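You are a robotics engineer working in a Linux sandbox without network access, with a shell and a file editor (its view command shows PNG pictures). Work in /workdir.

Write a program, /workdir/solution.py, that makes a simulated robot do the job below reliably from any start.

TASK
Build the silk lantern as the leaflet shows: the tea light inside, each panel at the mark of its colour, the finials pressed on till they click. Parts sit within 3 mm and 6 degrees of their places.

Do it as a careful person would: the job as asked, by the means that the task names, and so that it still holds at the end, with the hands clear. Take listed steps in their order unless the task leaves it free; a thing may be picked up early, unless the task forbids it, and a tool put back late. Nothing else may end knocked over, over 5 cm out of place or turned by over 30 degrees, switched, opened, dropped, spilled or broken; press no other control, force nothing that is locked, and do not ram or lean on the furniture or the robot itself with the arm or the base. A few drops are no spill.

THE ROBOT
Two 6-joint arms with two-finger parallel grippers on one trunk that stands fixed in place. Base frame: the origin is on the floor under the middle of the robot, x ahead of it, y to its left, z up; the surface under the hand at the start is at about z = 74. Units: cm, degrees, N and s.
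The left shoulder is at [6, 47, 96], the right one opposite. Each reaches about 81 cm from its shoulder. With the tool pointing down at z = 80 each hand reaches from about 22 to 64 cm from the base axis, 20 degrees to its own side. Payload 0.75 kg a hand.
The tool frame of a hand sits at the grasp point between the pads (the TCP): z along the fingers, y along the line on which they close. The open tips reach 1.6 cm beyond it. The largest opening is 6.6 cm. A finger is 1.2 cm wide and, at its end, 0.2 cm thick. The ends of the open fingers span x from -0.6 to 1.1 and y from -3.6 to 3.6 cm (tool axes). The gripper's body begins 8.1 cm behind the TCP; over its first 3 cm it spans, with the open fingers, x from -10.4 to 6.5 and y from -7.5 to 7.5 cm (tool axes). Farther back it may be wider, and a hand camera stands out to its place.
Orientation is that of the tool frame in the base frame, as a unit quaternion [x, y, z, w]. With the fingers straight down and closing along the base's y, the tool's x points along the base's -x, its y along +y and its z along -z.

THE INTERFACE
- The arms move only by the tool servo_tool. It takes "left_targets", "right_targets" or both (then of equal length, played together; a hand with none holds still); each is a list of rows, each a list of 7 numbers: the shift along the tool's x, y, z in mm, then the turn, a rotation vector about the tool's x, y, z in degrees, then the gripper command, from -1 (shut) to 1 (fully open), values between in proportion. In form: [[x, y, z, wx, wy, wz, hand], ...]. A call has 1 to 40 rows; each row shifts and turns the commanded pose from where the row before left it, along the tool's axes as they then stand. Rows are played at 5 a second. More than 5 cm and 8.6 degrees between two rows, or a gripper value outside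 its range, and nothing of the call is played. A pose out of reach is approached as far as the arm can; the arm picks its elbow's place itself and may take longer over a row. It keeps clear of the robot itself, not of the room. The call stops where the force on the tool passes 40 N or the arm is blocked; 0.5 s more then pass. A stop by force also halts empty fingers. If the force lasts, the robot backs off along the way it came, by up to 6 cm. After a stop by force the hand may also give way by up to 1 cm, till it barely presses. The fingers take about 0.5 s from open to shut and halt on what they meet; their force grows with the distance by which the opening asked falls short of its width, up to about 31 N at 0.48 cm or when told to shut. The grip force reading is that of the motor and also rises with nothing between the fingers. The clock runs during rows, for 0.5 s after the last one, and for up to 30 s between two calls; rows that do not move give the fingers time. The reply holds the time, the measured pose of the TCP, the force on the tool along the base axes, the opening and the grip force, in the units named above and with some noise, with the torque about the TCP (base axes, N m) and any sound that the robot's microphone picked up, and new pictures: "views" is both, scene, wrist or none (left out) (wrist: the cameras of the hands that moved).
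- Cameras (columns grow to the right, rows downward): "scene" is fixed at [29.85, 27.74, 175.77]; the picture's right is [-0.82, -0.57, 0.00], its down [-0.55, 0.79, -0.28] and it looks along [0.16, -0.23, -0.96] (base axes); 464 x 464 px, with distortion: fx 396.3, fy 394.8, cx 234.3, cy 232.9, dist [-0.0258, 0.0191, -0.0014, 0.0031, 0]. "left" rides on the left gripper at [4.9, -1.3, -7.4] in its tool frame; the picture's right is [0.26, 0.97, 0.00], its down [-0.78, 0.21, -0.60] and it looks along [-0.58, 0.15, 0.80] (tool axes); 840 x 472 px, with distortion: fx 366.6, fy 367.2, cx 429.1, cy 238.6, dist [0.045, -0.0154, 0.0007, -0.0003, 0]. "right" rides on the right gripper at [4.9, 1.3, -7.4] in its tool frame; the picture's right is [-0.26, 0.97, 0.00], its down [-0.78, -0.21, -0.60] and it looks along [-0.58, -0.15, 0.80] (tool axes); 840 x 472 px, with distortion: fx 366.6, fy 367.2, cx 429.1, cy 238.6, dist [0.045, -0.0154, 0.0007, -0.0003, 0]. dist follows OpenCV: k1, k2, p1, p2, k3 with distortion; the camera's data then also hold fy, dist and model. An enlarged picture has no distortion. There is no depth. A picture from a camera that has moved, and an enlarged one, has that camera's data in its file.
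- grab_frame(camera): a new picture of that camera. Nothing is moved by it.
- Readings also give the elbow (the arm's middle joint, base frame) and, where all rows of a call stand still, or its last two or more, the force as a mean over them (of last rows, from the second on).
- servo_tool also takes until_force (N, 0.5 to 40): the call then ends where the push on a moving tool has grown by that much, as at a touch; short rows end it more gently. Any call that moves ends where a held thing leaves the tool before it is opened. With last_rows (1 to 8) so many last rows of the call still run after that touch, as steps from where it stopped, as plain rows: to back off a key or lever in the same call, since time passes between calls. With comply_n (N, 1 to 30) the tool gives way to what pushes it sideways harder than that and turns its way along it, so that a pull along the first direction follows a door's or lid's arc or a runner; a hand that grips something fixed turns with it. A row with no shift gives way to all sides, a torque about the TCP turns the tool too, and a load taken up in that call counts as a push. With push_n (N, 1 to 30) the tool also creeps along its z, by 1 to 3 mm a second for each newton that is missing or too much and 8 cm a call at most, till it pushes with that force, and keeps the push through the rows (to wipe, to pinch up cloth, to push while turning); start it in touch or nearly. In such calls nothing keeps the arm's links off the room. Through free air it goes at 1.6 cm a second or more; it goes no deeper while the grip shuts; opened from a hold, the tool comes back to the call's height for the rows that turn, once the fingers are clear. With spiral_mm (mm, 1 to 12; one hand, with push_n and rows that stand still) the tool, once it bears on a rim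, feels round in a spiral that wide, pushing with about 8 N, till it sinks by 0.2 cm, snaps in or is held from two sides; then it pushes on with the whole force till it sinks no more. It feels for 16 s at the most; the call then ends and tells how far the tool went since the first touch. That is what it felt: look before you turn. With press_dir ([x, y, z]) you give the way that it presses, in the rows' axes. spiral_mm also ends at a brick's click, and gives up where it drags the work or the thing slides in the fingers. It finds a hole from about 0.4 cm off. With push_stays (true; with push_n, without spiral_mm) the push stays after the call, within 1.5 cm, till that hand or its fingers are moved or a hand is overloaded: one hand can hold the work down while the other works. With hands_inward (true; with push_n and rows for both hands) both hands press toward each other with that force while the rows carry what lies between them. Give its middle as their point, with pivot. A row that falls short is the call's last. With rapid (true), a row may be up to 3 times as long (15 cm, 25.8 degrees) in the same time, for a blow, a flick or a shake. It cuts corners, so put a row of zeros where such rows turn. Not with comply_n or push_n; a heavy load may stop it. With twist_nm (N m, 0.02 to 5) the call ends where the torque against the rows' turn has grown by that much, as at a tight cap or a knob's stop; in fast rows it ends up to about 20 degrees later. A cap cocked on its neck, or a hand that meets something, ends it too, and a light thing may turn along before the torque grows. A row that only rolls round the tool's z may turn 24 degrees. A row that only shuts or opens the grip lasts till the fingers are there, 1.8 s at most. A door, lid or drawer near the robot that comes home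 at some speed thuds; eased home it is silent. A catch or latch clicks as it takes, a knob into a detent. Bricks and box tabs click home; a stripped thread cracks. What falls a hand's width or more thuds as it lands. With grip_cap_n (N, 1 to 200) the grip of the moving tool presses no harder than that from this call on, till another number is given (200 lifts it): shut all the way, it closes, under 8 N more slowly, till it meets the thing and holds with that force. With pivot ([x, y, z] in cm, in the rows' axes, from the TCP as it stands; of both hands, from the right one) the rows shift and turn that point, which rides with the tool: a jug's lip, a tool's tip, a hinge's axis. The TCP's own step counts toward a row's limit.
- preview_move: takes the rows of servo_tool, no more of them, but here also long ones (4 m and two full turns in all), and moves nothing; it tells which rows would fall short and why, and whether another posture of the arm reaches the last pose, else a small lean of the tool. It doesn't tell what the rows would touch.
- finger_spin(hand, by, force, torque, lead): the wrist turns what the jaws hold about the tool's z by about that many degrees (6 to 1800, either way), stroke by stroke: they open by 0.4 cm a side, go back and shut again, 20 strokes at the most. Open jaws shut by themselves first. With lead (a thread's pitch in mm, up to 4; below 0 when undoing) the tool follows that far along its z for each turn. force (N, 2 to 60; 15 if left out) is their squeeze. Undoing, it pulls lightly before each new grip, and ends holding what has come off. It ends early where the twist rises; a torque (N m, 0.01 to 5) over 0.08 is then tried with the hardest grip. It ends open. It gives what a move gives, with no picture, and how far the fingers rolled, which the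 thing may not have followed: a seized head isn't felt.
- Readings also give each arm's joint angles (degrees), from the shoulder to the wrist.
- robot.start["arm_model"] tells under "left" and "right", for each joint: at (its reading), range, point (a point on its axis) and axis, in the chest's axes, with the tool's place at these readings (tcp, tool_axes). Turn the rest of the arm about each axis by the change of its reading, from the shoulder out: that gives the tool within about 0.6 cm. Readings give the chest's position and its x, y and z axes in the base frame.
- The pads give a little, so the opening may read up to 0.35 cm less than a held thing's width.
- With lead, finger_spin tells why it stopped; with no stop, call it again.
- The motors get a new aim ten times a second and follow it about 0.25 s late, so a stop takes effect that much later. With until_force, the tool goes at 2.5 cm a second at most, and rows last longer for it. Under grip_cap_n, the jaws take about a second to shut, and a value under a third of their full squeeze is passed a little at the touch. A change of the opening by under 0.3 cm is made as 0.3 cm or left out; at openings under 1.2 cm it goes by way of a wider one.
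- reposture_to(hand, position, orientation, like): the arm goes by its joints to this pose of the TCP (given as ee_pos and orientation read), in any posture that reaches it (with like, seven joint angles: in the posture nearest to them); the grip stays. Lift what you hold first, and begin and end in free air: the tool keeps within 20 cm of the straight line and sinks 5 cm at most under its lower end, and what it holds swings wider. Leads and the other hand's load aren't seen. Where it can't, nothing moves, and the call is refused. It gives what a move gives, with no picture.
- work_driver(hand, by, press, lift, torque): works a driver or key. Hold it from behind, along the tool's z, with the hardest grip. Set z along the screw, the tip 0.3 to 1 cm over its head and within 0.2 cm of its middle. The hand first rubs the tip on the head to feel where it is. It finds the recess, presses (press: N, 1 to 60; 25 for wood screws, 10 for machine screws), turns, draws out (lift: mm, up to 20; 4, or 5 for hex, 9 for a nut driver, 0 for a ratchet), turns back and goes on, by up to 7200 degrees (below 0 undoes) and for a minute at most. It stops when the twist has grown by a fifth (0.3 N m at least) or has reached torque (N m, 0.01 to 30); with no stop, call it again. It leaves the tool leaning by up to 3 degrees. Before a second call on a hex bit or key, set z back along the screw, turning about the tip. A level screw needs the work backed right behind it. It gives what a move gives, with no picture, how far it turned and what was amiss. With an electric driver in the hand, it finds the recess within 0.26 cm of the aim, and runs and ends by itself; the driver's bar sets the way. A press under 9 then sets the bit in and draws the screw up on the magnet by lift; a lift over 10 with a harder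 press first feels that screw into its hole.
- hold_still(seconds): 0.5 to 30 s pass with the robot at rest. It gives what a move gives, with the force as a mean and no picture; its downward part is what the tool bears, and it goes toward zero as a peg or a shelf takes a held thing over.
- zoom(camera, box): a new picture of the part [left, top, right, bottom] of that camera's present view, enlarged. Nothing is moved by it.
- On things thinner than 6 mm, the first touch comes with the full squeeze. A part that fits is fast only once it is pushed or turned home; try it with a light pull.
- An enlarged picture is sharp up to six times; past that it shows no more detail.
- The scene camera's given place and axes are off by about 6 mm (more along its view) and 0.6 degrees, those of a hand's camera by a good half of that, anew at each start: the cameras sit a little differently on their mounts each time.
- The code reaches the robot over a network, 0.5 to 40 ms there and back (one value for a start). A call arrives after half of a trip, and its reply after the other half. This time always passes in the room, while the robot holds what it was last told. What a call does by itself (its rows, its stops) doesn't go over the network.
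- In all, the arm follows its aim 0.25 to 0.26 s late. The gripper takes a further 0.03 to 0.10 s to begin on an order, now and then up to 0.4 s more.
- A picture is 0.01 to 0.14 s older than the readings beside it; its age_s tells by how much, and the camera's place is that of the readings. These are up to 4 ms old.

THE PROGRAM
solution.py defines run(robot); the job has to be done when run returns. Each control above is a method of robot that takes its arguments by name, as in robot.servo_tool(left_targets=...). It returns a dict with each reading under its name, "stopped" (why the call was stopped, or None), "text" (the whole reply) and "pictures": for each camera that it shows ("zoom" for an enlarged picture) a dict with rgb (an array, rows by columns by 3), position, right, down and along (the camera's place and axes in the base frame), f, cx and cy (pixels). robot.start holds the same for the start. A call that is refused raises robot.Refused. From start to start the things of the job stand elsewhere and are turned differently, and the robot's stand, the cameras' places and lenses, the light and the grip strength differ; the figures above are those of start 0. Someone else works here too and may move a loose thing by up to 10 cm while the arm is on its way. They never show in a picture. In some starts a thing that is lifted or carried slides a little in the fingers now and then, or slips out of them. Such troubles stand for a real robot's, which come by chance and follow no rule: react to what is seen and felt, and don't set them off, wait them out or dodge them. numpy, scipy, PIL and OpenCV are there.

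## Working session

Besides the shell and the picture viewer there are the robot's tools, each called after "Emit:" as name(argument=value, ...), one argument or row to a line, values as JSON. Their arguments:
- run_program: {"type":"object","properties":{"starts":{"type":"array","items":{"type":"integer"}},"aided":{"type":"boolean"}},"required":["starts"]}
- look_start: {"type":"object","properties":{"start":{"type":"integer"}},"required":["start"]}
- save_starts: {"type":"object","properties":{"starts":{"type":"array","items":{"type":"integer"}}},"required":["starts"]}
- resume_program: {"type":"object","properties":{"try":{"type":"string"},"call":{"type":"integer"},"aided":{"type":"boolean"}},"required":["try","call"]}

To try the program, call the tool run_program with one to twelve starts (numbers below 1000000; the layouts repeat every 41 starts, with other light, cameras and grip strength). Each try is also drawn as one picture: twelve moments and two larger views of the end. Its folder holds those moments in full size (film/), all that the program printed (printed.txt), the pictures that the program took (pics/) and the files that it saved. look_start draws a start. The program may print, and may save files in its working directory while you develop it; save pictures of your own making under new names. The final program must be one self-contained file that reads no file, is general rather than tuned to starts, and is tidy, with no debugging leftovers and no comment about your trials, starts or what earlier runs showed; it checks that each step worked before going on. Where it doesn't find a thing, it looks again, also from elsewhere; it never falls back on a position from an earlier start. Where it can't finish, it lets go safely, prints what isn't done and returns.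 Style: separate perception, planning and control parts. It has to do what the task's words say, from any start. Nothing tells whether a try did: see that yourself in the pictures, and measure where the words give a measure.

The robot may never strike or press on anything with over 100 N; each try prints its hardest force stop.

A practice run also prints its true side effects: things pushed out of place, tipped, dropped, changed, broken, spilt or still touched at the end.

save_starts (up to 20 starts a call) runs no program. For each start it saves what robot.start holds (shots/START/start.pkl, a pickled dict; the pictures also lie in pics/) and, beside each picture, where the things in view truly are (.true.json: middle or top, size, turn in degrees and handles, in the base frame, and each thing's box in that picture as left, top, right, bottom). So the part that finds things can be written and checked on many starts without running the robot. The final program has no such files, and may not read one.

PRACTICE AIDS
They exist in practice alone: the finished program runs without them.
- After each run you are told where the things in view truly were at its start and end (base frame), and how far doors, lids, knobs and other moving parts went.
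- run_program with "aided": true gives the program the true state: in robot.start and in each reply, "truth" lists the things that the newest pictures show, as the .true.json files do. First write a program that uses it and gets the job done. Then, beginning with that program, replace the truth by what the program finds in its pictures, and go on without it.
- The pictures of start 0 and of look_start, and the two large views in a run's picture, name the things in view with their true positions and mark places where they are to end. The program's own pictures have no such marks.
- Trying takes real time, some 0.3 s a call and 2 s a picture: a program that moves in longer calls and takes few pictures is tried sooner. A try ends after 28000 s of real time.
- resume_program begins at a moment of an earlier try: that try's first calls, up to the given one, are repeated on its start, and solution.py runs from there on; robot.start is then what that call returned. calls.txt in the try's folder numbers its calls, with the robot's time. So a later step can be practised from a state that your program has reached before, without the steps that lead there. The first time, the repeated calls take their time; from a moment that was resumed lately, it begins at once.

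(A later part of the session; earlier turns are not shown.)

View /workdir/tmp/a.png

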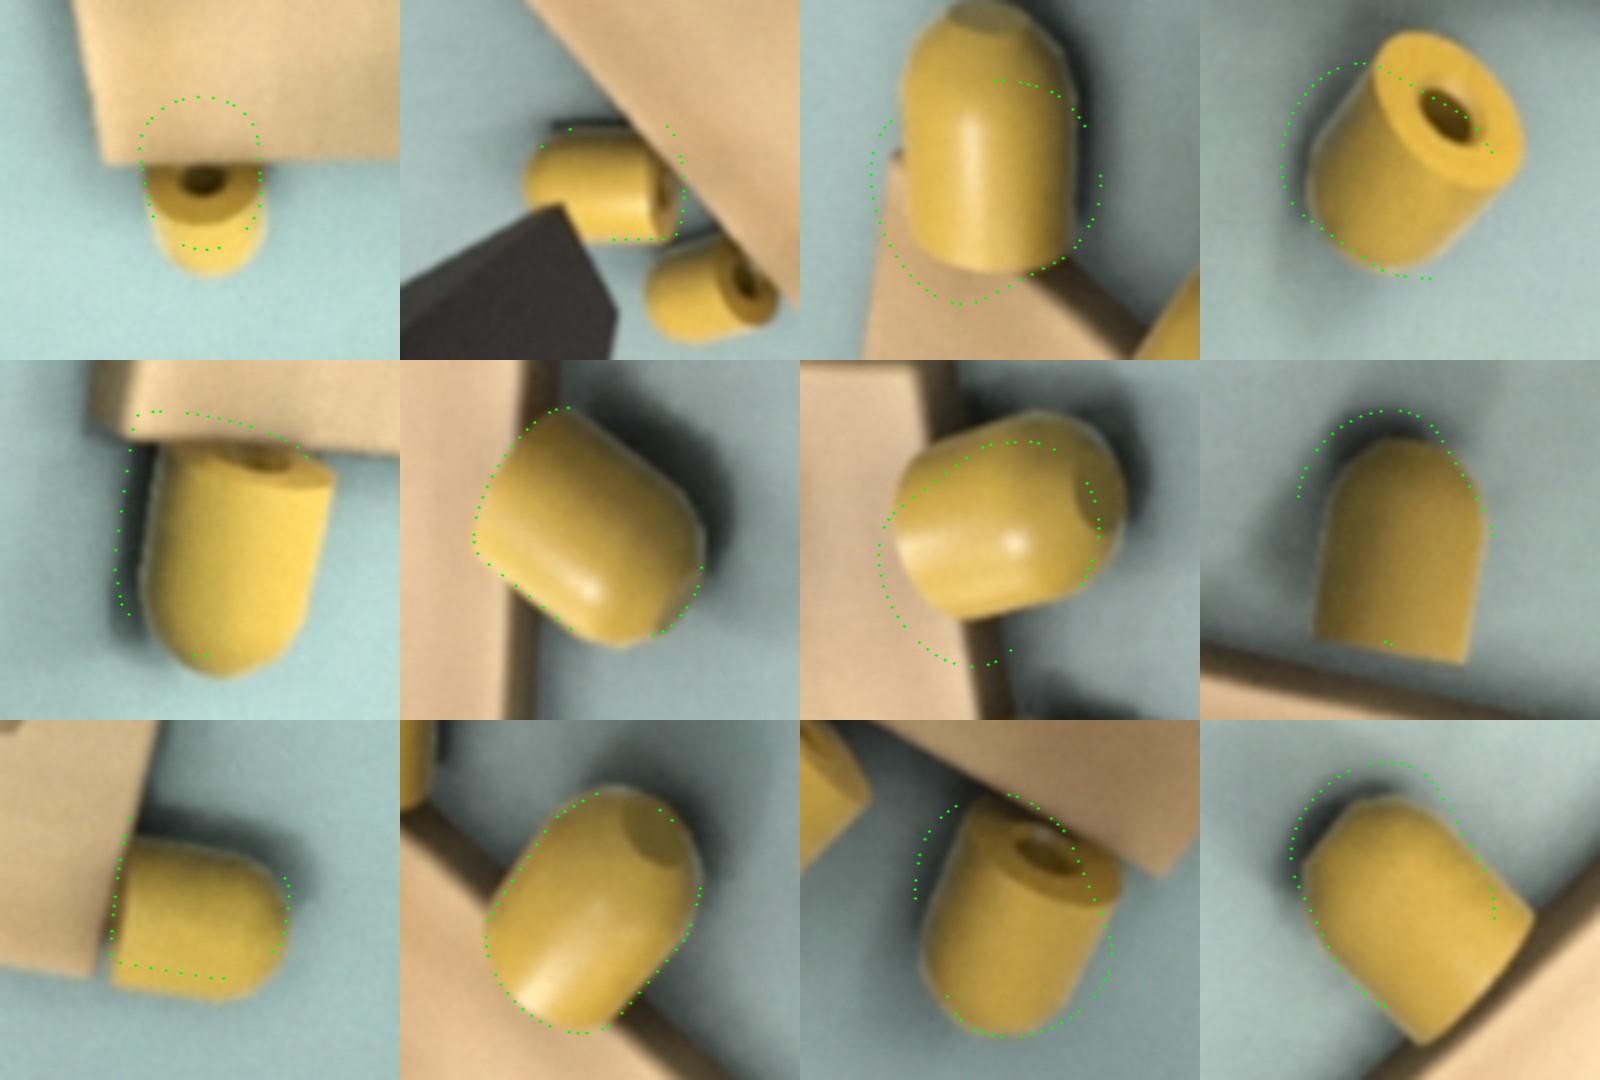

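```bash
cd /workdir && wc -l src/*.py && cat src/a_geometry.py src/b_shapes.py
```

```text
   162 src/a_geometry.py
   269 src/b_shapes.py
   297 src/c_perception.py
   230 src/d_scene.py
   281 src/e_eyes.py
   388 src/f_planning.py
   174 src/g_control.py
   442 src/h_task.py
  2243 total
"""Builds the silk lantern: tea light, four posts, four panels, top frame, four finials.

The parts of the program:
  geometry    poses and the kinematics of the arms
  shapes      models of the parts and of the hand
  perception  fits the models to the hand cameras' pictures; a Kalman filter holds
              the poses of all things together with the errors of the arms' readings
  planning    grasps, resting places and paths that are in reach and clear
  control     moves the arms and makes up for the friction of their joints
  task        the steps of the leaflet, each one checked before the next

Lengths are in cm and angles in radians. A pose is a 4 x 4 matrix.
"""
import itertools
from collections import namedtuple
from contextlib import contextmanager, suppress

import cv2
import numpy as np
from scipy.ndimage import gaussian_filter1d
from scipy.optimize import lsq_linear
from scipy.spatial.transform import Rotation

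# =============================================================================
# Geometry
# =============================================================================

DEG = np.pi / 180
EX, EY, EZ = np.eye(3)
norm = np.linalg.norm


def turn(rotvec):
    return cv2.Rodrigues(np.asarray(rotvec, float))[0]


def rotvec(rotation):
    return Rotation.from_matrix(rotation).as_rotvec()


def pose_of(position=(0, 0, 0), rotation=None):
    pose = np.eye(4)
    pose[:3, 3] = position
    if rotation is not None:
        pose[:3, :3] = rotation
    return pose


def spin(axis, angle):
    return pose_of(rotation=turn(axis * angle))


def flat_pose(x, y, z, yaw):
    return pose_of((x, y, z), turn(EZ * yaw))


def inverse(pose):
    rotation = pose[:3, :3].T
    return pose_of(-rotation @ pose[:3, 3], rotation)


def carry(pose, points):
    return np.asarray(points) @ pose[:3, :3].T + pose[:3, 3]


def shifted(pose, shift):
    return pose_of(pose[:3, 3] + shift, pose[:3, :3])


def nudged(pose, step):
    """The pose shifted by step[:3] and turned by step[3:] about its own origin."""
    return pose_of(pose[:3, 3] + step[:3], turn(step[3:]) @ pose[:3, :3])


def step_between(start, end):
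    return np.r_[end[:3, 3] - start[:3, 3], rotvec(end[:3, :3] @ start[:3, :3].T)]


def lever(offset):
    """Maps a step at one point of a body to the step at the point `offset` further on."""
    x, y, z = offset
    matrix = np.eye(6)
    matrix[:3, 3:] = [[0, z, -y], [-z, 0, x], [y, -x, 0]]
    return matrix


def both_axes(rotation):
    return np.kron(np.eye(2), rotation)


def yaw_of(pose):
    return np.arctan2(pose[1, 0], pose[0, 0])


def tilt_of(pose):
    return np.arccos(np.clip(pose[2, 2], -1, 1))


def wrapped(angle, period=2 * np.pi):
    return (angle + period / 2) % period - period / 2


def between(start, end, part):
    return nudged(start, part * step_between(start, end))


class Kinematics:
    """One arm: waist, shoulder, elbow, forearm roll, wrist pitch and wrist roll."""

    AXES = np.array([EZ, EY, EY, EZ, EY, EZ])
    LINKS = np.array([[0, 0, 0], [6, 0, 30], [0, 0, 30], [0, 0, 0], [0, 0, 20], [0, 0, 0.]])
    LOW = np.array([-170, -95, 26, -170, 14, -165]) * DEG
    HIGH = np.array([170, 66, 160, 170, 120, 165]) * DEG
    SPAN = 60.1

    def __init__(self, name):
        self.side = 1 if name == "left" else -1
        self.shoulder = np.array([6, 47 * self.side, 96.])
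        self.signs = np.array([-self.side, 1, 1, -self.side, 1, -self.side])

    def from_readings(self, degrees):
        return np.delete(degrees, 2) * self.signs * DEG

    def to_readings(self, joints):
        return np.insert(joints * self.signs / DEG, 2, 0)

    def chain(self, joints):
        """The tool's pose and its Jacobian."""
        rotation, point, axes, points = np.eye(3), self.shoulder, [], []
        for angle, axis, link in zip(joints, self.AXES, self.LINKS):
            axes.append(rotation @ axis)
            points.append(point)
            rotation = rotation @ turn(axis * angle)
            point = point + rotation @ link
        jacobian = np.c_[np.cross(axes, point - np.array(points)), axes].T
        return pose_of(point, rotation), jacobian

    def tool(self, joints):
        return self.chain(joints)[0]

    def wrist(self, poses):
        """Where the wrist is, seen from the shoulder."""
        return poses[..., :3, 3] - self.LINKS[4, 2] * poses[..., :3, 2] - self.shoulder

    def solve(self, poses):
        """The joint angles for one or many tool poses; NaN where one is too far away."""
        upper, fore = norm(self.LINKS[1]), norm(self.LINKS[2])
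        kink = np.arctan2(self.LINKS[1, 0], self.LINKS[1, 2])
        x, y, z = np.moveaxis(self.wrist(poses), -1, 0)
        cosine = (x * x + y * y + z * z - upper ** 2 - fore ** 2) / (2 * upper * fore)
        waist, bend = np.arctan2(y, x), np.arccos(np.where(np.abs(cosine) <= 1, cosine, np.nan))
        lean = np.arctan2(np.hypot(x, y), z) - np.arctan2(fore * np.sin(bend), upper + fore * cosine)
        cw, sw, cp, sp = np.cos(waist), np.sin(waist), np.cos(lean + bend), np.sin(lean + bend)
        forearm = np.stack([cw * cp, sw * cp, -sp, -sw, cw, 0 * sw, cw * sp, sw * sp, cp], axis=-1)
        m = forearm.reshape(*waist.shape, 3, 3) @ poses[..., :3, :3]
        return np.stack([waist, lean - kink, bend + kink, np.arctan2(m[..., 1, 2], m[..., 0, 2]),
                         np.arccos(np.clip(m[..., 2, 2], -1, 1)),
                         np.arctan2(m[..., 2, 1], -m[..., 2, 0])], axis=-1)

    def margin(self, joints):
        """How far the joints are inside their working range; negative outside it."""
        return np.nan_to_num(np.minimum(joints - self.LOW, self.HIGH - joints).min(axis=-1), nan=-1.)


# =============================================================================
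# Shapes
# =============================================================================

TABLE = 74.0
PLATE_TOP, RECESS, SEAT, ROD_TOP, ROD_SPOT = 1.8, 1.2, 1.4, 12.65, 5.0
POST_HEIGHT, PANEL_HEIGHT, PANEL_HALF = 9.5, 9.0, 4.25
FRAME_THICK, BOARD_THICK = 0.8, 0.8
COLOURS = ("yellow", "red", "black", "blue")

# Directions in log RGB in which a material stands out from what is around it.
BRIGHT = np.ones(3) / 3
STANDS_OUT = {"gold": np.array([.5, .3, -.8]), "yellow": np.array([.3, .5, -.8]),
              "red": np.array([.8, -.6, -.2]), "blue": np.array([-.7, -.1, .8]),
              "black": -BRIGHT}
ANY = np.zeros(3)


def square(half, x=0., y=0., half_y=None):
    return np.array([[1, -1], [1, 1], [-1, 1], [-1, -1]]) * [half, half_y or half] + [x, y]


class Shape:
    """A thing's edges, coloured spots and solid boxes, in its own frame.

    Each edge sample knows the two faces that meet there, which tell from where it is seen,
    and may know on which side of it the colour is stronger in the direction of its key.
    """

    SPACING = 0.2
    FIELDS = ("point", "tangent", "face1", "face2", "side", "key", "crease", "length", "line")

    def __init__(self, turns=1, flips=False, height=0.):
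        self.rows, self.boxes, self.spots = [], [], []
        self.round, self.height = turns > 4, height
        upends = [np.eye(4), pose_of(EZ * height, turn(EX * np.pi))][:1 + flips]
        self.symmetries = np.array([upend @ spin(EZ, 2 * np.pi * k / turns)
                                    for upend in upends for k in range(turns)])

    def edge(self, start, end, face1, face2, key=ANY, side=None, crease=True, line=None):
        start, end = np.array(start, float), np.array(end, float)
        length = norm(end - start)
        count = int(np.ceil(length / self.SPACING))
        side = -(face1 + face2) if side is None else side
        line = len(self.rows) if line is None else line
        for part in (np.arange(count) + .5) / count:
            self.rows.append((start + part * (end - start), (end - start) / length, face1, face2,
                              side, key, crease, length / count, line))

    def prism(self, outline, bottom, top, frame=np.eye(4), key=ANY, crease=True, foot=True):
        """Edges of an upright prism; its outline runs anticlockwise, a hole's clockwise."""
        corners, up = carry(frame, np.c_[outline, np.zeros(len(outline))]), frame[:3, 2]
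        walls = np.cross(np.roll(corners, -1, axis=0) - corners, up)
        walls /= norm(walls, axis=1, keepdims=True)
        for i, (a, b) in enumerate(zip(corners, np.roll(corners, -1, axis=0))):
            self.edge(a + top * up, b + top * up, up, walls[i], key, crease=crease)
            if foot:
                self.edge(a + bottom * up, b + bottom * up, -up, walls[i], key, crease=crease)
            if np.cross(walls[i - 1], walls[i]) @ up > 0:
                self.edge(a + bottom * up, a + top * up, walls[i - 1], walls[i], key,
                          crease=crease)

    def decal(self, corners, face, key):
        """A flat outline, anticlockwise about its face, with the key stronger inside."""
        for a, b in zip(corners, np.roll(corners, -1, axis=0)):
            self.edge(a, b, face, face, key, side=np.cross(face, b - a))

    def ring(self, centre, radius, face, key=ANY):
        angles = np.linspace(0, 2 * np.pi, 12 + int(20 * radius), endpoint=False)
        across = turn(EX * np.pi) if face[2] < 0 else np.eye(3)
        corners = centre + radius * 1.005 * np.c_[np.cos(angles), np.sin(angles), 0 * angles] @ across
        first = len(self.rows)
        for i, (a, b) in enumerate(zip(corners, np.roll(corners, -1, axis=0))):
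            self.edge(a, b, face, face, key, np.cross(face, b - a), line=first + 4 * i // len(angles))

    def lathe(self, profile, x=0., y=0., key=ANY, creases=(), sides=48):
        """A turned body; the profile lists (radius, height) from the bottom up."""
        profile, first = np.array(profile, float), len(self.rows)
        slopes = np.diff(profile, axis=0)
        slopes /= norm(slopes, axis=1, keepdims=True)

        def at(i, angle):
            return [x + profile[i, 0] * np.cos(angle), y + profile[i, 0] * np.sin(angle), profile[i, 1]]

        def face(i, angle):
            return np.array([slopes[i, 1] * np.cos(angle), slopes[i, 1] * np.sin(angle), -slopes[i, 0]])

        half = np.pi / sides
        for angle in np.arange(sides) * 2 * half:
            for i in range(len(slopes)):
                if slopes[i, 1] > 0:
                    self.edge(at(i, angle), at(i + 1, angle), face(i, angle - half),
                              face(i, angle + half), key, crease=False)
                if i:
                    self.edge(at(i, angle), at(i, angle + 2 * half), face(i - 1, angle + half),
                              face(i, angle + half), key, crease=i in creases,
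                              line=first + 4 * i + int(angle / np.pi * 2))

    def box(self, centre, half, frame=np.eye(4)):
        self.boxes.append((carry(frame, centre), np.abs(frame[:3, :3] @ half)))

    def paint(self, material, points, face=ANY):
        self.spots += [(point, face, material) for point in np.array(points, float)]

    def finish(self):
        for name, column in zip(self.FIELDS, zip(*self.rows)):
            setattr(self, name, np.array(column))
        if self.spots:
            self.spot, self.facing, self.material = map(np.array, zip(*self.spots))
        self.boxes = np.array(self.boxes).reshape(-1, 2, 3)
        low, high = self.point.min(axis=0), self.point.max(axis=0)
        self.middle, self.radius = (low + high) / 2, norm(high - low) / 2
        return self


QUARTERS = [spin(EZ, k * np.pi / 2) for k in range(4)]

# Where the parts belong, in the frame of the base.
SEATS = {"light": [pose_of(EZ * RECESS)],
         "post": [quarter @ pose_of((ROD_SPOT, ROD_SPOT, SEAT)) for quarter in QUARTERS],
         "panel": [quarter @ flat_pose(ROD_SPOT, 0, PLATE_TOP, np.pi / 2) for quarter in QUARTERS],
         "frame": [pose_of(EZ * (SEAT + POST_HEIGHT))],
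         "finial": [quarter @ pose_of((ROD_SPOT, ROD_SPOT, SEAT + POST_HEIGHT + FRAME_THICK))
                    for quarter in QUARTERS]}


def at_height(outline, z):
    return np.c_[outline, np.full(len(outline), z)]


def base_shape():
    shape = Shape(4)
    shape.prism(square(7.4), 0, PLATE_TOP)
    shape.box((0, 0, PLATE_TOP / 2), (7.4, 7.4, PLATE_TOP / 2))
    for quarter in QUARTERS:
        mark = PLATE_TOP + .03
        shape.decal(carry(quarter, at_height(square(.85, 6.45, 0, 2.15), mark)), EZ, BRIGHT)
        shape.decal(carry(quarter, at_height(square(.7, 6.45, 0, 2.0), mark)), EZ, -BRIGHT)
        shape.decal(carry(quarter, at_height(square(1.18, ROD_SPOT, ROD_SPOT), PLATE_TOP)), EZ, ANY)
        x, y, _ = carry(quarter, (ROD_SPOT, ROD_SPOT, 0))
        shape.lathe([(.3, PLATE_TOP), (.3, ROD_TOP - .1), (.2, ROD_TOP), (0, ROD_TOP)], x, y,
                    creases=(2,), sides=20)
        shape.box((x, y, ROD_TOP / 2), (.26, .26, ROD_TOP / 2))
        shape.paint("brown", carry(quarter, at_height(
            [(3, 0), (2.5, 2.5), (6.7, 3), (6.7, -3), (6.8, 6.8), (0.8, 0.8)], PLATE_TOP)))
        shape.paint("not brown", carry(quarter, [(6.45, 0, mark), (6.45, 1.2, mark), (6.45, -1.2, mark)]))
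    return shape.finish()


def post_shape():
    shape, half, groove, core = Shape(4, True, POST_HEIGHT), 1.1, .21, .7
    side = at_height([(half, -half), (half, -groove), (core, -groove), (core, groove), (half, groove)], 0)
    outline = np.vstack([carry(quarter, side) for quarter in QUARTERS])[:, :2]
    shape.prism(outline, 0, POST_HEIGHT)
    shape.box((0, 0, POST_HEIGHT / 2), (core, core, POST_HEIGHT / 2))
    for z, face in ((POST_HEIGHT, EZ), (0, -EZ)):
        shape.ring(EZ * z, .37, face, -BRIGHT)
        shape.paint("shade", [(0, 0, z)] * 2, face)
        shape.paint("wood", at_height(square(.7), z), face)
    for quarter in QUARTERS:
        wing, face = (half - groove) / 2, quarter[:3, 0]
        shape.box((half - wing, half - wing, POST_HEIGHT / 2), (wing, wing, POST_HEIGHT / 2), quarter)
        for z in (2, 5, 8):
            shape.paint("wood", carry(quarter, [(half, .65, z), (half, -.65, z)]), face)
            shape.paint("shade", carry(quarter, [(half - .1, 0, z)]), face)
    return shape.finish()


def panel_shape(colour):
    shape, middle, border = Shape(2, False, PANEL_HEIGHT), PANEL_HEIGHT / 2, .8
    upright = spin(EX, np.pi / 2)
    shape.prism(square(PANEL_HALF, 0, middle, middle), -.15, .15, upright, STANDS_OUT[colour], False)
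    for frame in (upright, spin(EZ, np.pi) @ upright):
        window = at_height(square(PANEL_HALF - border, 0, middle, middle - border), .15)
        shape.decal(carry(frame, window), frame[:3, 2], -STANDS_OUT[colour])
    shape.box((0, 0, middle), (PANEL_HALF, .15, middle))
    rim, top = PANEL_HALF - border / 2, PANEL_HEIGHT - border / 2
    shape.paint(colour, [(x, 0, top) for x in np.linspace(-rim, rim, 7)])
    shape.paint(colour, [(x, 0, z) for x in (-rim, rim) for z in (3, 5, 7)])
    shape.paint("not " + colour, [(x, y, PANEL_HEIGHT + .5) for x in (-2, 2) for y in (-1, 1)])
    return shape.finish()


def frame_shape():
    shape = Shape(4, False, FRAME_THICK)
    shape.prism(square(6.6), 0, FRAME_THICK)
    shape.prism(square(3.6)[::-1], 0, FRAME_THICK)
    for quarter in QUARTERS:
        shape.ring(carry(quarter, (ROD_SPOT, ROD_SPOT, FRAME_THICK)), .38, EZ)
        shape.box((5.1, 0, FRAME_THICK / 2), (1.5, 6.6, FRAME_THICK / 2), quarter)
        shape.paint("brown", carry(quarter, at_height(
            [(4.2, 0), (6, 0), (4.2, 3), (6, 3), (4.2, -3), (6, -3), (6, 6)], FRAME_THICK)))
        shape.paint("not brown", carry(quarter, at_height([(2.2, 0), (2, 2)], FRAME_THICK)))
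    return shape.finish()


def finial_shape():
    shape = Shape(24, False, 2.1)
    shape.lathe([(0, 0), (.9, 0), (.9, 1.4), (.76, 1.8), (.4, 2.1), (0, 2.1)], key=STANDS_OUT["gold"])
    shape.box((0, 0, 1.0), (.7, .7, 1.0))
    shape.paint("gold", [(0, 0, .5), (0, 0, 1), (0, 0, 1.6), *at_height(square(.4), 1)])
    return shape.finish()


def light_shape():
    shape = Shape(24, False, 1.9)
    shape.lathe([(0, 0), (1.9, 0), (1.9, 1.9), (0, 1.9)], creases=(1, 2))
    shape.box((0, 0, .95), (1.4, 1.4, .95))
    shape.box((0, 0, 2.8), (.3, .3, 1.0))
    shape.paint("flame", [(0, 0, 2.7), (0, 0, 3.1)])
    shape.paint("white", [*at_height(square(.9), 1.9), *at_height(square(1.1), .8)])
    return shape.finish()


class Gripper:
    """The hand in its tool frame."""

    TIP, PAD_MIDDLE, OPEN = 1.65, .3, 6.6
    # A finger from its tip to its knuckle: z, the least and the greatest x, its thickness.
    FINGER = np.array([(TIP, -.2, .8, .2), (-4.1, -2.25, 2.0, 2.6)])
    KNUCKLE = np.array([(-4.1, -2.25, 2.0, 2.6), (-4.7, -2.5, 2.8, 2.6), (-5.3, -2.7, 3.05, 2.6),
                        (-6.2, -3.0, 2.8, 2.6)])
    # The edges of a finger that its camera sees, and the side on which the finger lies.
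    EDGES = (((.789, .195, TIP), (1.646, 1.93, -2.5), -EX), ((-.15, 0, TIP), (.75, 0, TIP), -EZ),
             ((-.19, -.015, TIP), (-1.663, .389, -2.5), EY))
    # Centres and half sizes of the rail, the camera, the bracket opposite it and the wrist.
    BODY = np.array([((0, 0, -8.9), (2.0, 7.5, 1.4)), ((4.9, 0, -8.4), (1.7, 2.8, 1.6)),
                     ((-6.5, 0, -11.8), (3.9, 3.2, 2.3)), ((0, 0, -15), (4, 4, 5))])

    @staticmethod
    def corners(sections, gap, side):
        return np.array([(x, side * (gap / 2 + y), z) for z, low, high, thick in sections
                         for x in (low, high) for y in (0, thick)])

    @classmethod
    def shape(cls, gap):
        shape = Shape()
        for mirror in ((1, 1, 1), (1, -1, 1)):
            for start, end, into in cls.EDGES:
                shape.edge((start + EY * gap / 2) * mirror, (end + EY * gap / 2) * mirror,
                           EX - EZ, EX - EZ, -BRIGHT, side=into * mirror)
        return shape.finish()

    @classmethod
    def boxes(cls, gap):
        return np.concatenate([cls.BODY, [((.3, side * (gap / 2 + half), z), (2 * half, half, 2.3))
                                          for side in (1, -1) for z, half in ((-.7, .8), (-5.3, 1.4))]])

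    @classmethod
    def balls(cls, gap):
        """Balls (x, y, z, radius) that line the hand, with the room to be left around it."""
        sections = np.vstack([cls.FINGER, cls.KNUCKLE[1:]])[::-1]
        balls = []
        for z in np.arange(cls.TIP, -7, -.55):
            low, high, thick = (np.interp(z, sections[:, 0], sections[:, k]) for k in (1, 2, 3))
            room = min(.03 + .1 * (cls.TIP - z), .45)
            balls += [(x, side * (gap / 2 + y), z, room) for side in (1, -1) for y in (0, thick)
                      for x in np.linspace(low, high, 2 + int((high - low) / .8))]
        return np.vstack([balls] + [box_balls(centre, half - .5, 1.3, .9) for centre, half in cls.BODY])


def box_balls(centre, half, spacing, radius):
    """Balls on the surface of a box."""
    axes = [np.linspace(-1, 1, 2 + int(2 * size / spacing)) for size in half]
    grid = np.stack(np.meshgrid(*axes), axis=-1).reshape(-1, 3)
    points = centre + half * grid[np.abs(grid).max(axis=1) == 1]
    return np.c_[points, np.full(len(points), radius)]
```

```bash
cd /workdir && cat src/c_perception.py
```

```text
# =============================================================================
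# Perception
# =============================================================================

# Materials by log red/green, log green/blue and log brightness against the table: mean and spread.
FEATURES = np.array([[1, -1, 0], [0, 1, -1], BRIGHT], np.float32)
MATERIALS = {"table": ((0, 0, -.05), (.022, .022, .3)), "finger": ((.1, -.03, -1.2), (.03, .03, .2)),
             "brown": ((.34, .12, -.53), (.05, .045, .2)), "wood": ((.28, .26, -.15), (.06, .06, .3)),
             "shade": ((.34, .3, -1.1), (.09, .12, .25)), "gold": ((.31, .69, -.28), (.06, .11, .3)),
             "white": ((.12, -.02, .3), (.04, .04, .2)), "flame": ((.27, .38, -.07), (.06, .08, .25)),
             "yellow": ((.22, 1.08, -.3), (.07, .22, .35)), "red": ((1.2, -.1, -.7), (.22, .12, .35)),
             "blue": ((-.39, -.6, -.5), (.12, .12, .35)), "black": ((.14, -.05, -1.2), (.05, .05, .3))}


class View:
    """One picture of a hand camera. Points are given in the camera's frame."""

    BINS = 8

    def __init__(self, picture):
        self.rgb = picture["rgb"]
        self.height, self.width = self.rgb.shape[:2]
        self.focal = np.array([picture["f"], picture.get("fy", picture["f"])])
        self.centre = np.array([picture["cx"], picture["cy"]]) - .5
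        self.dist = np.array(picture.get("dist", np.zeros(5)), float)
        self.linear = (65535 * (np.arange(256) / 255) ** 2.2).astype(np.uint16)[self.rgb]
        self.hidden = np.zeros((self.height, self.width), np.uint8)
        self.reference = self.colour = self.distances = None

    def log_rgb(self):
        return np.log(cv2.GaussianBlur(self.rgb.astype(np.float32), (0, 0), 1.) + 12)

    def project(self, points):
        k1, k2, p1, p2, _ = self.dist
        depth = np.maximum(points[..., 2], .3)
        x, y = points[..., 0] / depth, points[..., 1] / depth
        r2 = np.minimum(x * x + y * y, 2.)
        gain = 1 + r2 * (k1 + r2 * k2)
        bent = np.stack([x * gain + 2 * p1 * x * y + p2 * (r2 + 2 * x * x),
                         y * gain + p1 * (r2 + 2 * y * y) + 2 * p2 * x * y], axis=-1)
        return bent * self.focal + self.centre

    def jacobian(self, points, origin):
        """Pixels per step of the body that carries the points, shape (n, 2, 6)."""
        shifts = (self.project(points[:, None] + 1e-3 * np.eye(3)) - self.project(points)[:, None]) / 1e-3
        shifts = shifts.transpose(0, 2, 1)
        return np.concatenate([shifts, np.cross((points - origin)[:, None], shifts)], axis=2)

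    def cover(self, points):
        hull = cv2.convexHull(np.clip(self.project(points), -5000, 5000).astype(np.int32))
        cv2.fillConvexPoly(self.hidden, hull, 1)
        cv2.polylines(self.hidden, [hull], True, 1, 9)

    def read(self, image, pixels):
        columns = np.clip(pixels[..., 0] + .5, 0, self.width - 1).astype(int)
        rows = np.clip(pixels[..., 1] + .5, 0, self.height - 1).astype(int)
        return image[rows, columns]

    def shows(self, pixels):
        inside = np.all((pixels > 3) & (pixels < [self.width - 4, self.height - 4]), axis=-1)
        return inside & (self.read(self.hidden, pixels) == 0)

    def balance(self, reference, finger_pixels):
        """Measures colours against the table's; if that is not known, the fingers tell it roughly."""
        features, reaches = cv2.transform(self.log_rgb(), FEATURES), (.025,)
        if reference is None:
            reference = np.median(self.read(features, finger_pixels), axis=0) - MATERIALS["finger"][0]
            reaches = (.06, .03, .025)
        for reach in reaches:
            sample = features[::4, ::4][self.hidden[::4, ::4] == 0]
            sample = sample[np.all(np.abs(sample - reference) < (reach, reach, .7), axis=1)]
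            if len(sample) > 600:
                reference = np.median(sample, axis=0)
        self.reference = reference.astype(np.float32)
        self.colour = (features - self.reference).astype(np.float16)

    def material(self, name, pixels=None):
        """How much some pixels, or all of them, look like the material, from 0 to 1."""
        if name.startswith("not "):
            return 1 - self.material(name[4:], pixels)
        mean, spread = np.array(MATERIALS[name], np.float32)
        away = ((self.colour if pixels is None else self.read(self.colour, pixels)) - mean) / spread
        return 1 / (1 + (np.einsum("...i,...i", away, away) / 5) ** 3)

    def pixels_of(self, name):
        return (self.material(name) > .5) & (self.hidden == 0)

    def rays(self, pixels):
        matrix = np.array([[self.focal[0], 0, self.centre[0]], [0, self.focal[1], self.centre[1]], [0, 0, 1]])
        flat = cv2.undistortPoints(pixels[:, None].astype(float), matrix, self.dist)[:, 0]
        return np.c_[flat, np.ones(len(flat))]

    def edge_distances(self):
        """For each of several directions, the distance to the nearest edge, in quarter pixels."""
        if self.distances is None:
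            log = self.log_rgb()
            dx, dy = (cv2.Sobel(log, cv2.CV_32F, *order, scale=1000 / 8) for order in ((1, 0), (0, 1)))
            edges = (cv2.Canny(dx.astype(np.int16), dy.astype(np.int16), 14, 30, L2gradient=True) > 0)
            edges &= self.hidden == 0
            doubled = np.arctan2(2 * (dx * dy)[edges].sum(1), (dx * dx - dy * dy)[edges].sum(1))
            maps = np.ones((self.BINS, self.height, self.width), np.uint8)
            for k in range(self.BINS):
                maps[k][edges] = np.abs(wrapped(doubled / 2 - k * np.pi / self.BINS, np.pi)) > 22 * DEG
            self.distances = np.array([cv2.convertScaleAbs(np.minimum(cv2.distanceTransform(m, cv2.DIST_L2, 3), 99), alpha=4)
                                       for m in maps])
        return self.distances

    def find_edges(self, pixels, normals, keys, reach):
        """The offset of the best edge near each pixel along its normal, and its contrast."""
        offsets = np.arange(-np.ceil(reach) - 3, np.ceil(reach) + 3.1, .5)
        tangents = normals[:, ::-1] * [1, -1]
        line = pixels[:, None] + offsets[:, None] * normals[:, None]
        profile = np.mean([cv2.remap(self.linear, (line + along * tangents[:, None]).astype(np.float32),
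                                     None, cv2.INTER_LINEAR, borderMode=cv2.BORDER_REPLICATE)
                           for along in (-1.5, -.5, .5, 1.5)], axis=0) / 65535
        slope = gaussian_filter1d(profile, 1.5, axis=1, order=1)
        level = gaussian_filter1d(profile, 3., axis=1) + .012
        relative, keyed = slope / level, np.any(keys, axis=1)[:, None]
        contrast = np.where(keyed, np.einsum("nkc,nc->nk", relative, keys), norm(relative, axis=2) / 3 ** .5)
        peaks = (contrast >= np.roll(contrast, 1, axis=1)) & (contrast >= np.roll(contrast, -1, axis=1))
        merit = np.sqrt(np.maximum(contrast, 0)) * np.exp(-(offsets / reach) ** 2)
        merit *= peaks & (np.abs(offsets) <= reach + .5)
        best, rows = np.clip(merit.argmax(axis=1), 4, len(offsets) - 5), np.arange(len(pixels))
        # Blur acts on linear light, so that is where the edge's exact place is taken from.
        direction = np.where(keyed, keys, relative[rows, best]) / level[rows, best]
        rise = np.einsum("nkc,nc->nk", slope, direction)
        near = best[:, None] + np.arange(-2, 3)
        top = near[rows, rise[rows[:, None], near].argmax(axis=1)]
        before, peak, after = rise[rows, top - 1], rise[rows, top], rise[rows, top + 1]
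        fraction = np.clip(.5 * (before - after) / np.minimum(before - 2 * peak + after, -1e-9), -1, 1)
        return offsets[top] + .5 * fraction, np.where(merit.max(axis=1) > 0, contrast[rows, best], 0)


def blocked(eye, points, boxes, shrink):
    """Which points lie behind one of the boxes, seen from the eye."""
    rays = points - eye
    rays = np.where(np.abs(rays) < 1e-9, 1e-9, rays)[:, None]
    half = boxes[:, 1] - shrink
    first, second = (boxes[:, 0] - half - eye) / rays, (boxes[:, 0] + half - eye) / rays
    enter, leave = np.minimum(first, second).max(axis=2), np.maximum(first, second).min(axis=2)
    return np.any((enter < leave) & (enter < 1) & (leave > 0), axis=1)


Fit = namedtuple("Fit", "pose information pull seen matched")


class Fitter:
    """Fits one shape to one view. Poses are in the camera's frame."""

    FLOOR = np.r_[[.008] * 3, [.04 * DEG] * 3]

    def __init__(self, view, shape, others=()):
        self.view, self.shape, self.others = view, shape, others

    def in_sight(self, points, own_pose=None):
        """Which of some points nothing hides."""
        clear = self.view.shows(self.view.project(points)) & (points[:, 2] > 1.5)
        bodies = [(boxes, pose, -.04) for boxes, pose in self.others]
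        if own_pose is not None and len(self.shape.boxes):
            bodies.append((self.shape.boxes, own_pose, .04))
        for boxes, pose, shrink in bodies:
            back = inverse(pose)
            clear[clear] = ~blocked(back[:3, 3], carry(back, points[clear]), boxes, shrink)
        return clear

    def likeness(self, poses, exact=False):
        """How well the colours agree at each of the poses, and what share of the spots is in sight."""
        view, shape = self.view, self.shape
        turned = poses[:, :3, :3].transpose(0, 2, 1)
        points = shape.spot @ turned + poses[:, None, :3, 3]
        pixels = view.project(points)
        facing = np.sum(points * (shape.facing @ turned), axis=2) <= 0
        shown = self.in_sight(points.reshape(-1, 3)).reshape(facing.shape) if exact else view.shows(pixels)
        shown &= facing
        scores = []
        for material in np.unique(shape.material):
            these = shape.material == material
            values = view.material(material, pixels[:, these]) * shown[:, these]
            scores.append((values.sum(axis=1) + .25) / (shown[:, these].sum(axis=1) + .5))
        return np.prod(scores, axis=0) ** (1 / len(scores)), shown.sum(axis=1) / facing.sum(axis=1)

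    def samples(self, pose):
        """The edge samples to be seen, their keys, and the pixels of edge each stands for."""
        shape = self.shape
        sight = inverse(pose)[:3, 3] - shape.point
        front1, front2 = np.sum(sight * shape.face1, axis=1) > 0, np.sum(sight * shape.face2, axis=1) > 0
        index = np.flatnonzero((front1 != front2) | (front1 & shape.crease))
        index = index[self.in_sight(carry(pose, shape.point[index]), pose)]
        ends = [self.view.project(carry(pose, shape.point[index] + sign * shape.length[index, None]
                                        * shape.tangent[index] / 2)) for sign in (1, -1)]
        lengths = norm(ends[0] - ends[1], axis=1)
        strides = np.floor(np.cumsum(np.minimum(lengths, 3)) / 3)
        keep = np.diff(strides, prepend=0) > 0
        index, lengths = index[keep], np.maximum(lengths[keep], 3)
        flat = np.all(shape.face1[index] == shape.face2[index], axis=1)
        keyed = flat | (front1 != front2)[index]
        return index, shape.key[index] * keyed[:, None], lengths

    def traces(self, pose, index):
        """Pixels, edge normals (towards the keyed side) and Jacobians of some samples."""
        points = carry(pose, self.shape.point[index])
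        jacobian = self.view.jacobian(points, pose[:3, 3])
        tangents, sides = (np.einsum("nij,nj->ni", jacobian[:, :, :3], vectors[index] @ pose[:3, :3].T)
                           for vectors in (self.shape.tangent, self.shape.side))
        normals = tangents[:, ::-1] * [1, -1] / (norm(tangents, axis=1, keepdims=True) + 1e-9)
        normals *= np.where(np.sum(normals * sides, axis=1) < 0, -1, 1)[:, None]
        return self.view.project(points), normals, jacobian

    def search(self, prior, spread, rng):
        """A few poses within the prior's spread at which the outline lies on edges."""
        index, _, lengths = self.samples(prior)
        if len(index) < 6:
            return []
        index = index[np.searchsorted(np.cumsum(lengths), (np.arange(130) + .5) / 130 * lengths.sum())]
        _, _, jacobian = self.traces(prior, index)
        root = np.linalg.cholesky(spread + 1e-10 * np.eye(6))
        pixels_per_sigma, axes = np.linalg.svd((jacobian @ root).reshape(-1, 6) / len(index) ** .5,
                                               full_matrices=False)[1:]
        if pixels_per_sigma[0] < 1.2:
            return [prior]
        root = root @ axes.T
        cloud = rng.normal(size=(int(np.clip(400 * pixels_per_sigma[0], 1200, 6000)), 6)) * 1.3
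        blur = max(2., .45 * pixels_per_sigma[0])
        while True:
            scores = self.chamfer(prior, index, cloud @ root.T, blur) - .004 * np.sum(cloud ** 2, axis=1)
            cloud = cloud[np.argsort(-scores)]
            leaders = cloud[distinct(cloud[:400] * pixels_per_sigma, blur, 40)]
            if blur < 1.6:
                break
            blur *= .62
            jitter = np.minimum(blur / (pixels_per_sigma + 1e-9), .6)
            parents = leaders[(rng.random(1000) ** 2 * len(leaders)).astype(int)]
            cloud = np.vstack([leaders, parents + rng.normal(size=parents.shape) * jitter * .7])
        leaders = leaders[distinct(leaders * pixels_per_sigma, 3., 3)]
        return [prior] + [nudged(prior, root @ leader) for leader in leaders]

    def chamfer(self, pose, index, steps, blur):
        """How well the samples lie on edges of their direction after each of the steps."""
        view, normals = self.view, self.traces(pose, index)[1]
        bins = np.round(np.arctan2(normals[:, 1], normals[:, 0]) / np.pi * view.BINS).astype(int) % view.BINS
        turns = Rotation.from_rotvec(steps[:, 3:]).as_matrix() @ pose[:3, :3]
        points = self.shape.point[index] @ turns.transpose(0, 2, 1) + (pose[:3, 3] + steps[:, :3])[:, None]
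        pixels = view.project(points.astype(np.float32))
        columns = np.clip(pixels[..., 0] + .5, 0, view.width - 1).astype(int)
        rows = np.clip(pixels[..., 1] + .5, 0, view.height - 1).astype(int)
        closeness = 1 / (1 + (view.edge_distances()[bins, rows, columns] / (4 * blur)) ** 2)
        return np.where(view.shows(pixels), closeness, .3).mean(axis=1)

    def refine(self, pose, prior, spread):
        """Pulls the shape onto the nearest edges."""
        stiffness = np.linalg.inv(spread + 1e-10 * np.eye(6))
        for stage, reach in enumerate((3.5, 2.5, 2., 1.5)):
            if stage in (0, 2):
                index, keys, lengths = self.samples(pose)
                if len(index) < 6:
                    return None
            pixels, normals, jacobian = self.traces(pose, index)
            offsets, contrast = self.view.find_edges(pixels, normals, keys, reach)
            rows = np.einsum("ni,nij->nj", normals, jacobian)
            trust = contrast ** 2 / (contrast ** 2 + .012 ** 2)
            away, step = step_between(prior, pose), np.zeros(6)
            for tolerance in (reach, .6 * reach, .45 * reach):
                weights = trust / (1 + ((offsets - rows @ step) / tolerance) ** 2) ** 2
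                # The samples of one line share their bias, so a long line counts for little more.
                shared = np.bincount(self.shape.line[index], weights)[self.shape.line[index]]
                weights /= .4 ** 2 + shared * .2 ** 2
                information = (rows.T * weights) @ rows
                pull = (rows.T * weights) @ offsets
                step = np.linalg.solve(information + stiffness, pull - stiffness @ away)
            pose = nudged(pose, step)
        hits = trust * np.exp(-.5 * ((offsets - rows @ step) / .8) ** 2)
        self.debug = pixels, hits, offsets - rows @ step, index, contrast
        soften = np.linalg.inv(2 * np.eye(6) + information * self.FLOOR ** 2)
        return Fit(pose, soften @ information, soften @ (pull - information @ step), lengths.sum(),
                   hits @ lengths / lengths.sum())

    def locate(self, prior, spread, rng):
        """The best fit within the prior's spread, or None if too little would be in sight."""
        stiffness = np.linalg.inv(spread + 1e-10 * np.eye(6))

        def merit(fit):
            away = step_between(prior, fit.pose)
            return fit.matched - .004 * away @ stiffness @ away

        fits = [self.refine(pose, prior, spread) for pose in self.search(prior, spread, rng)]
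        return max(filter(None, fits), key=merit, default=None)


def distinct(points, spacing, most):
    """Indices of the first points that keep the spacing from those before them."""
    free, chosen = np.ones(len(points), bool), []
    while free.any() and len(chosen) < most:
        chosen.append(free.argmax())
        free &= norm(points - points[chosen[-1]], axis=1) > spacing
    return chosen
```

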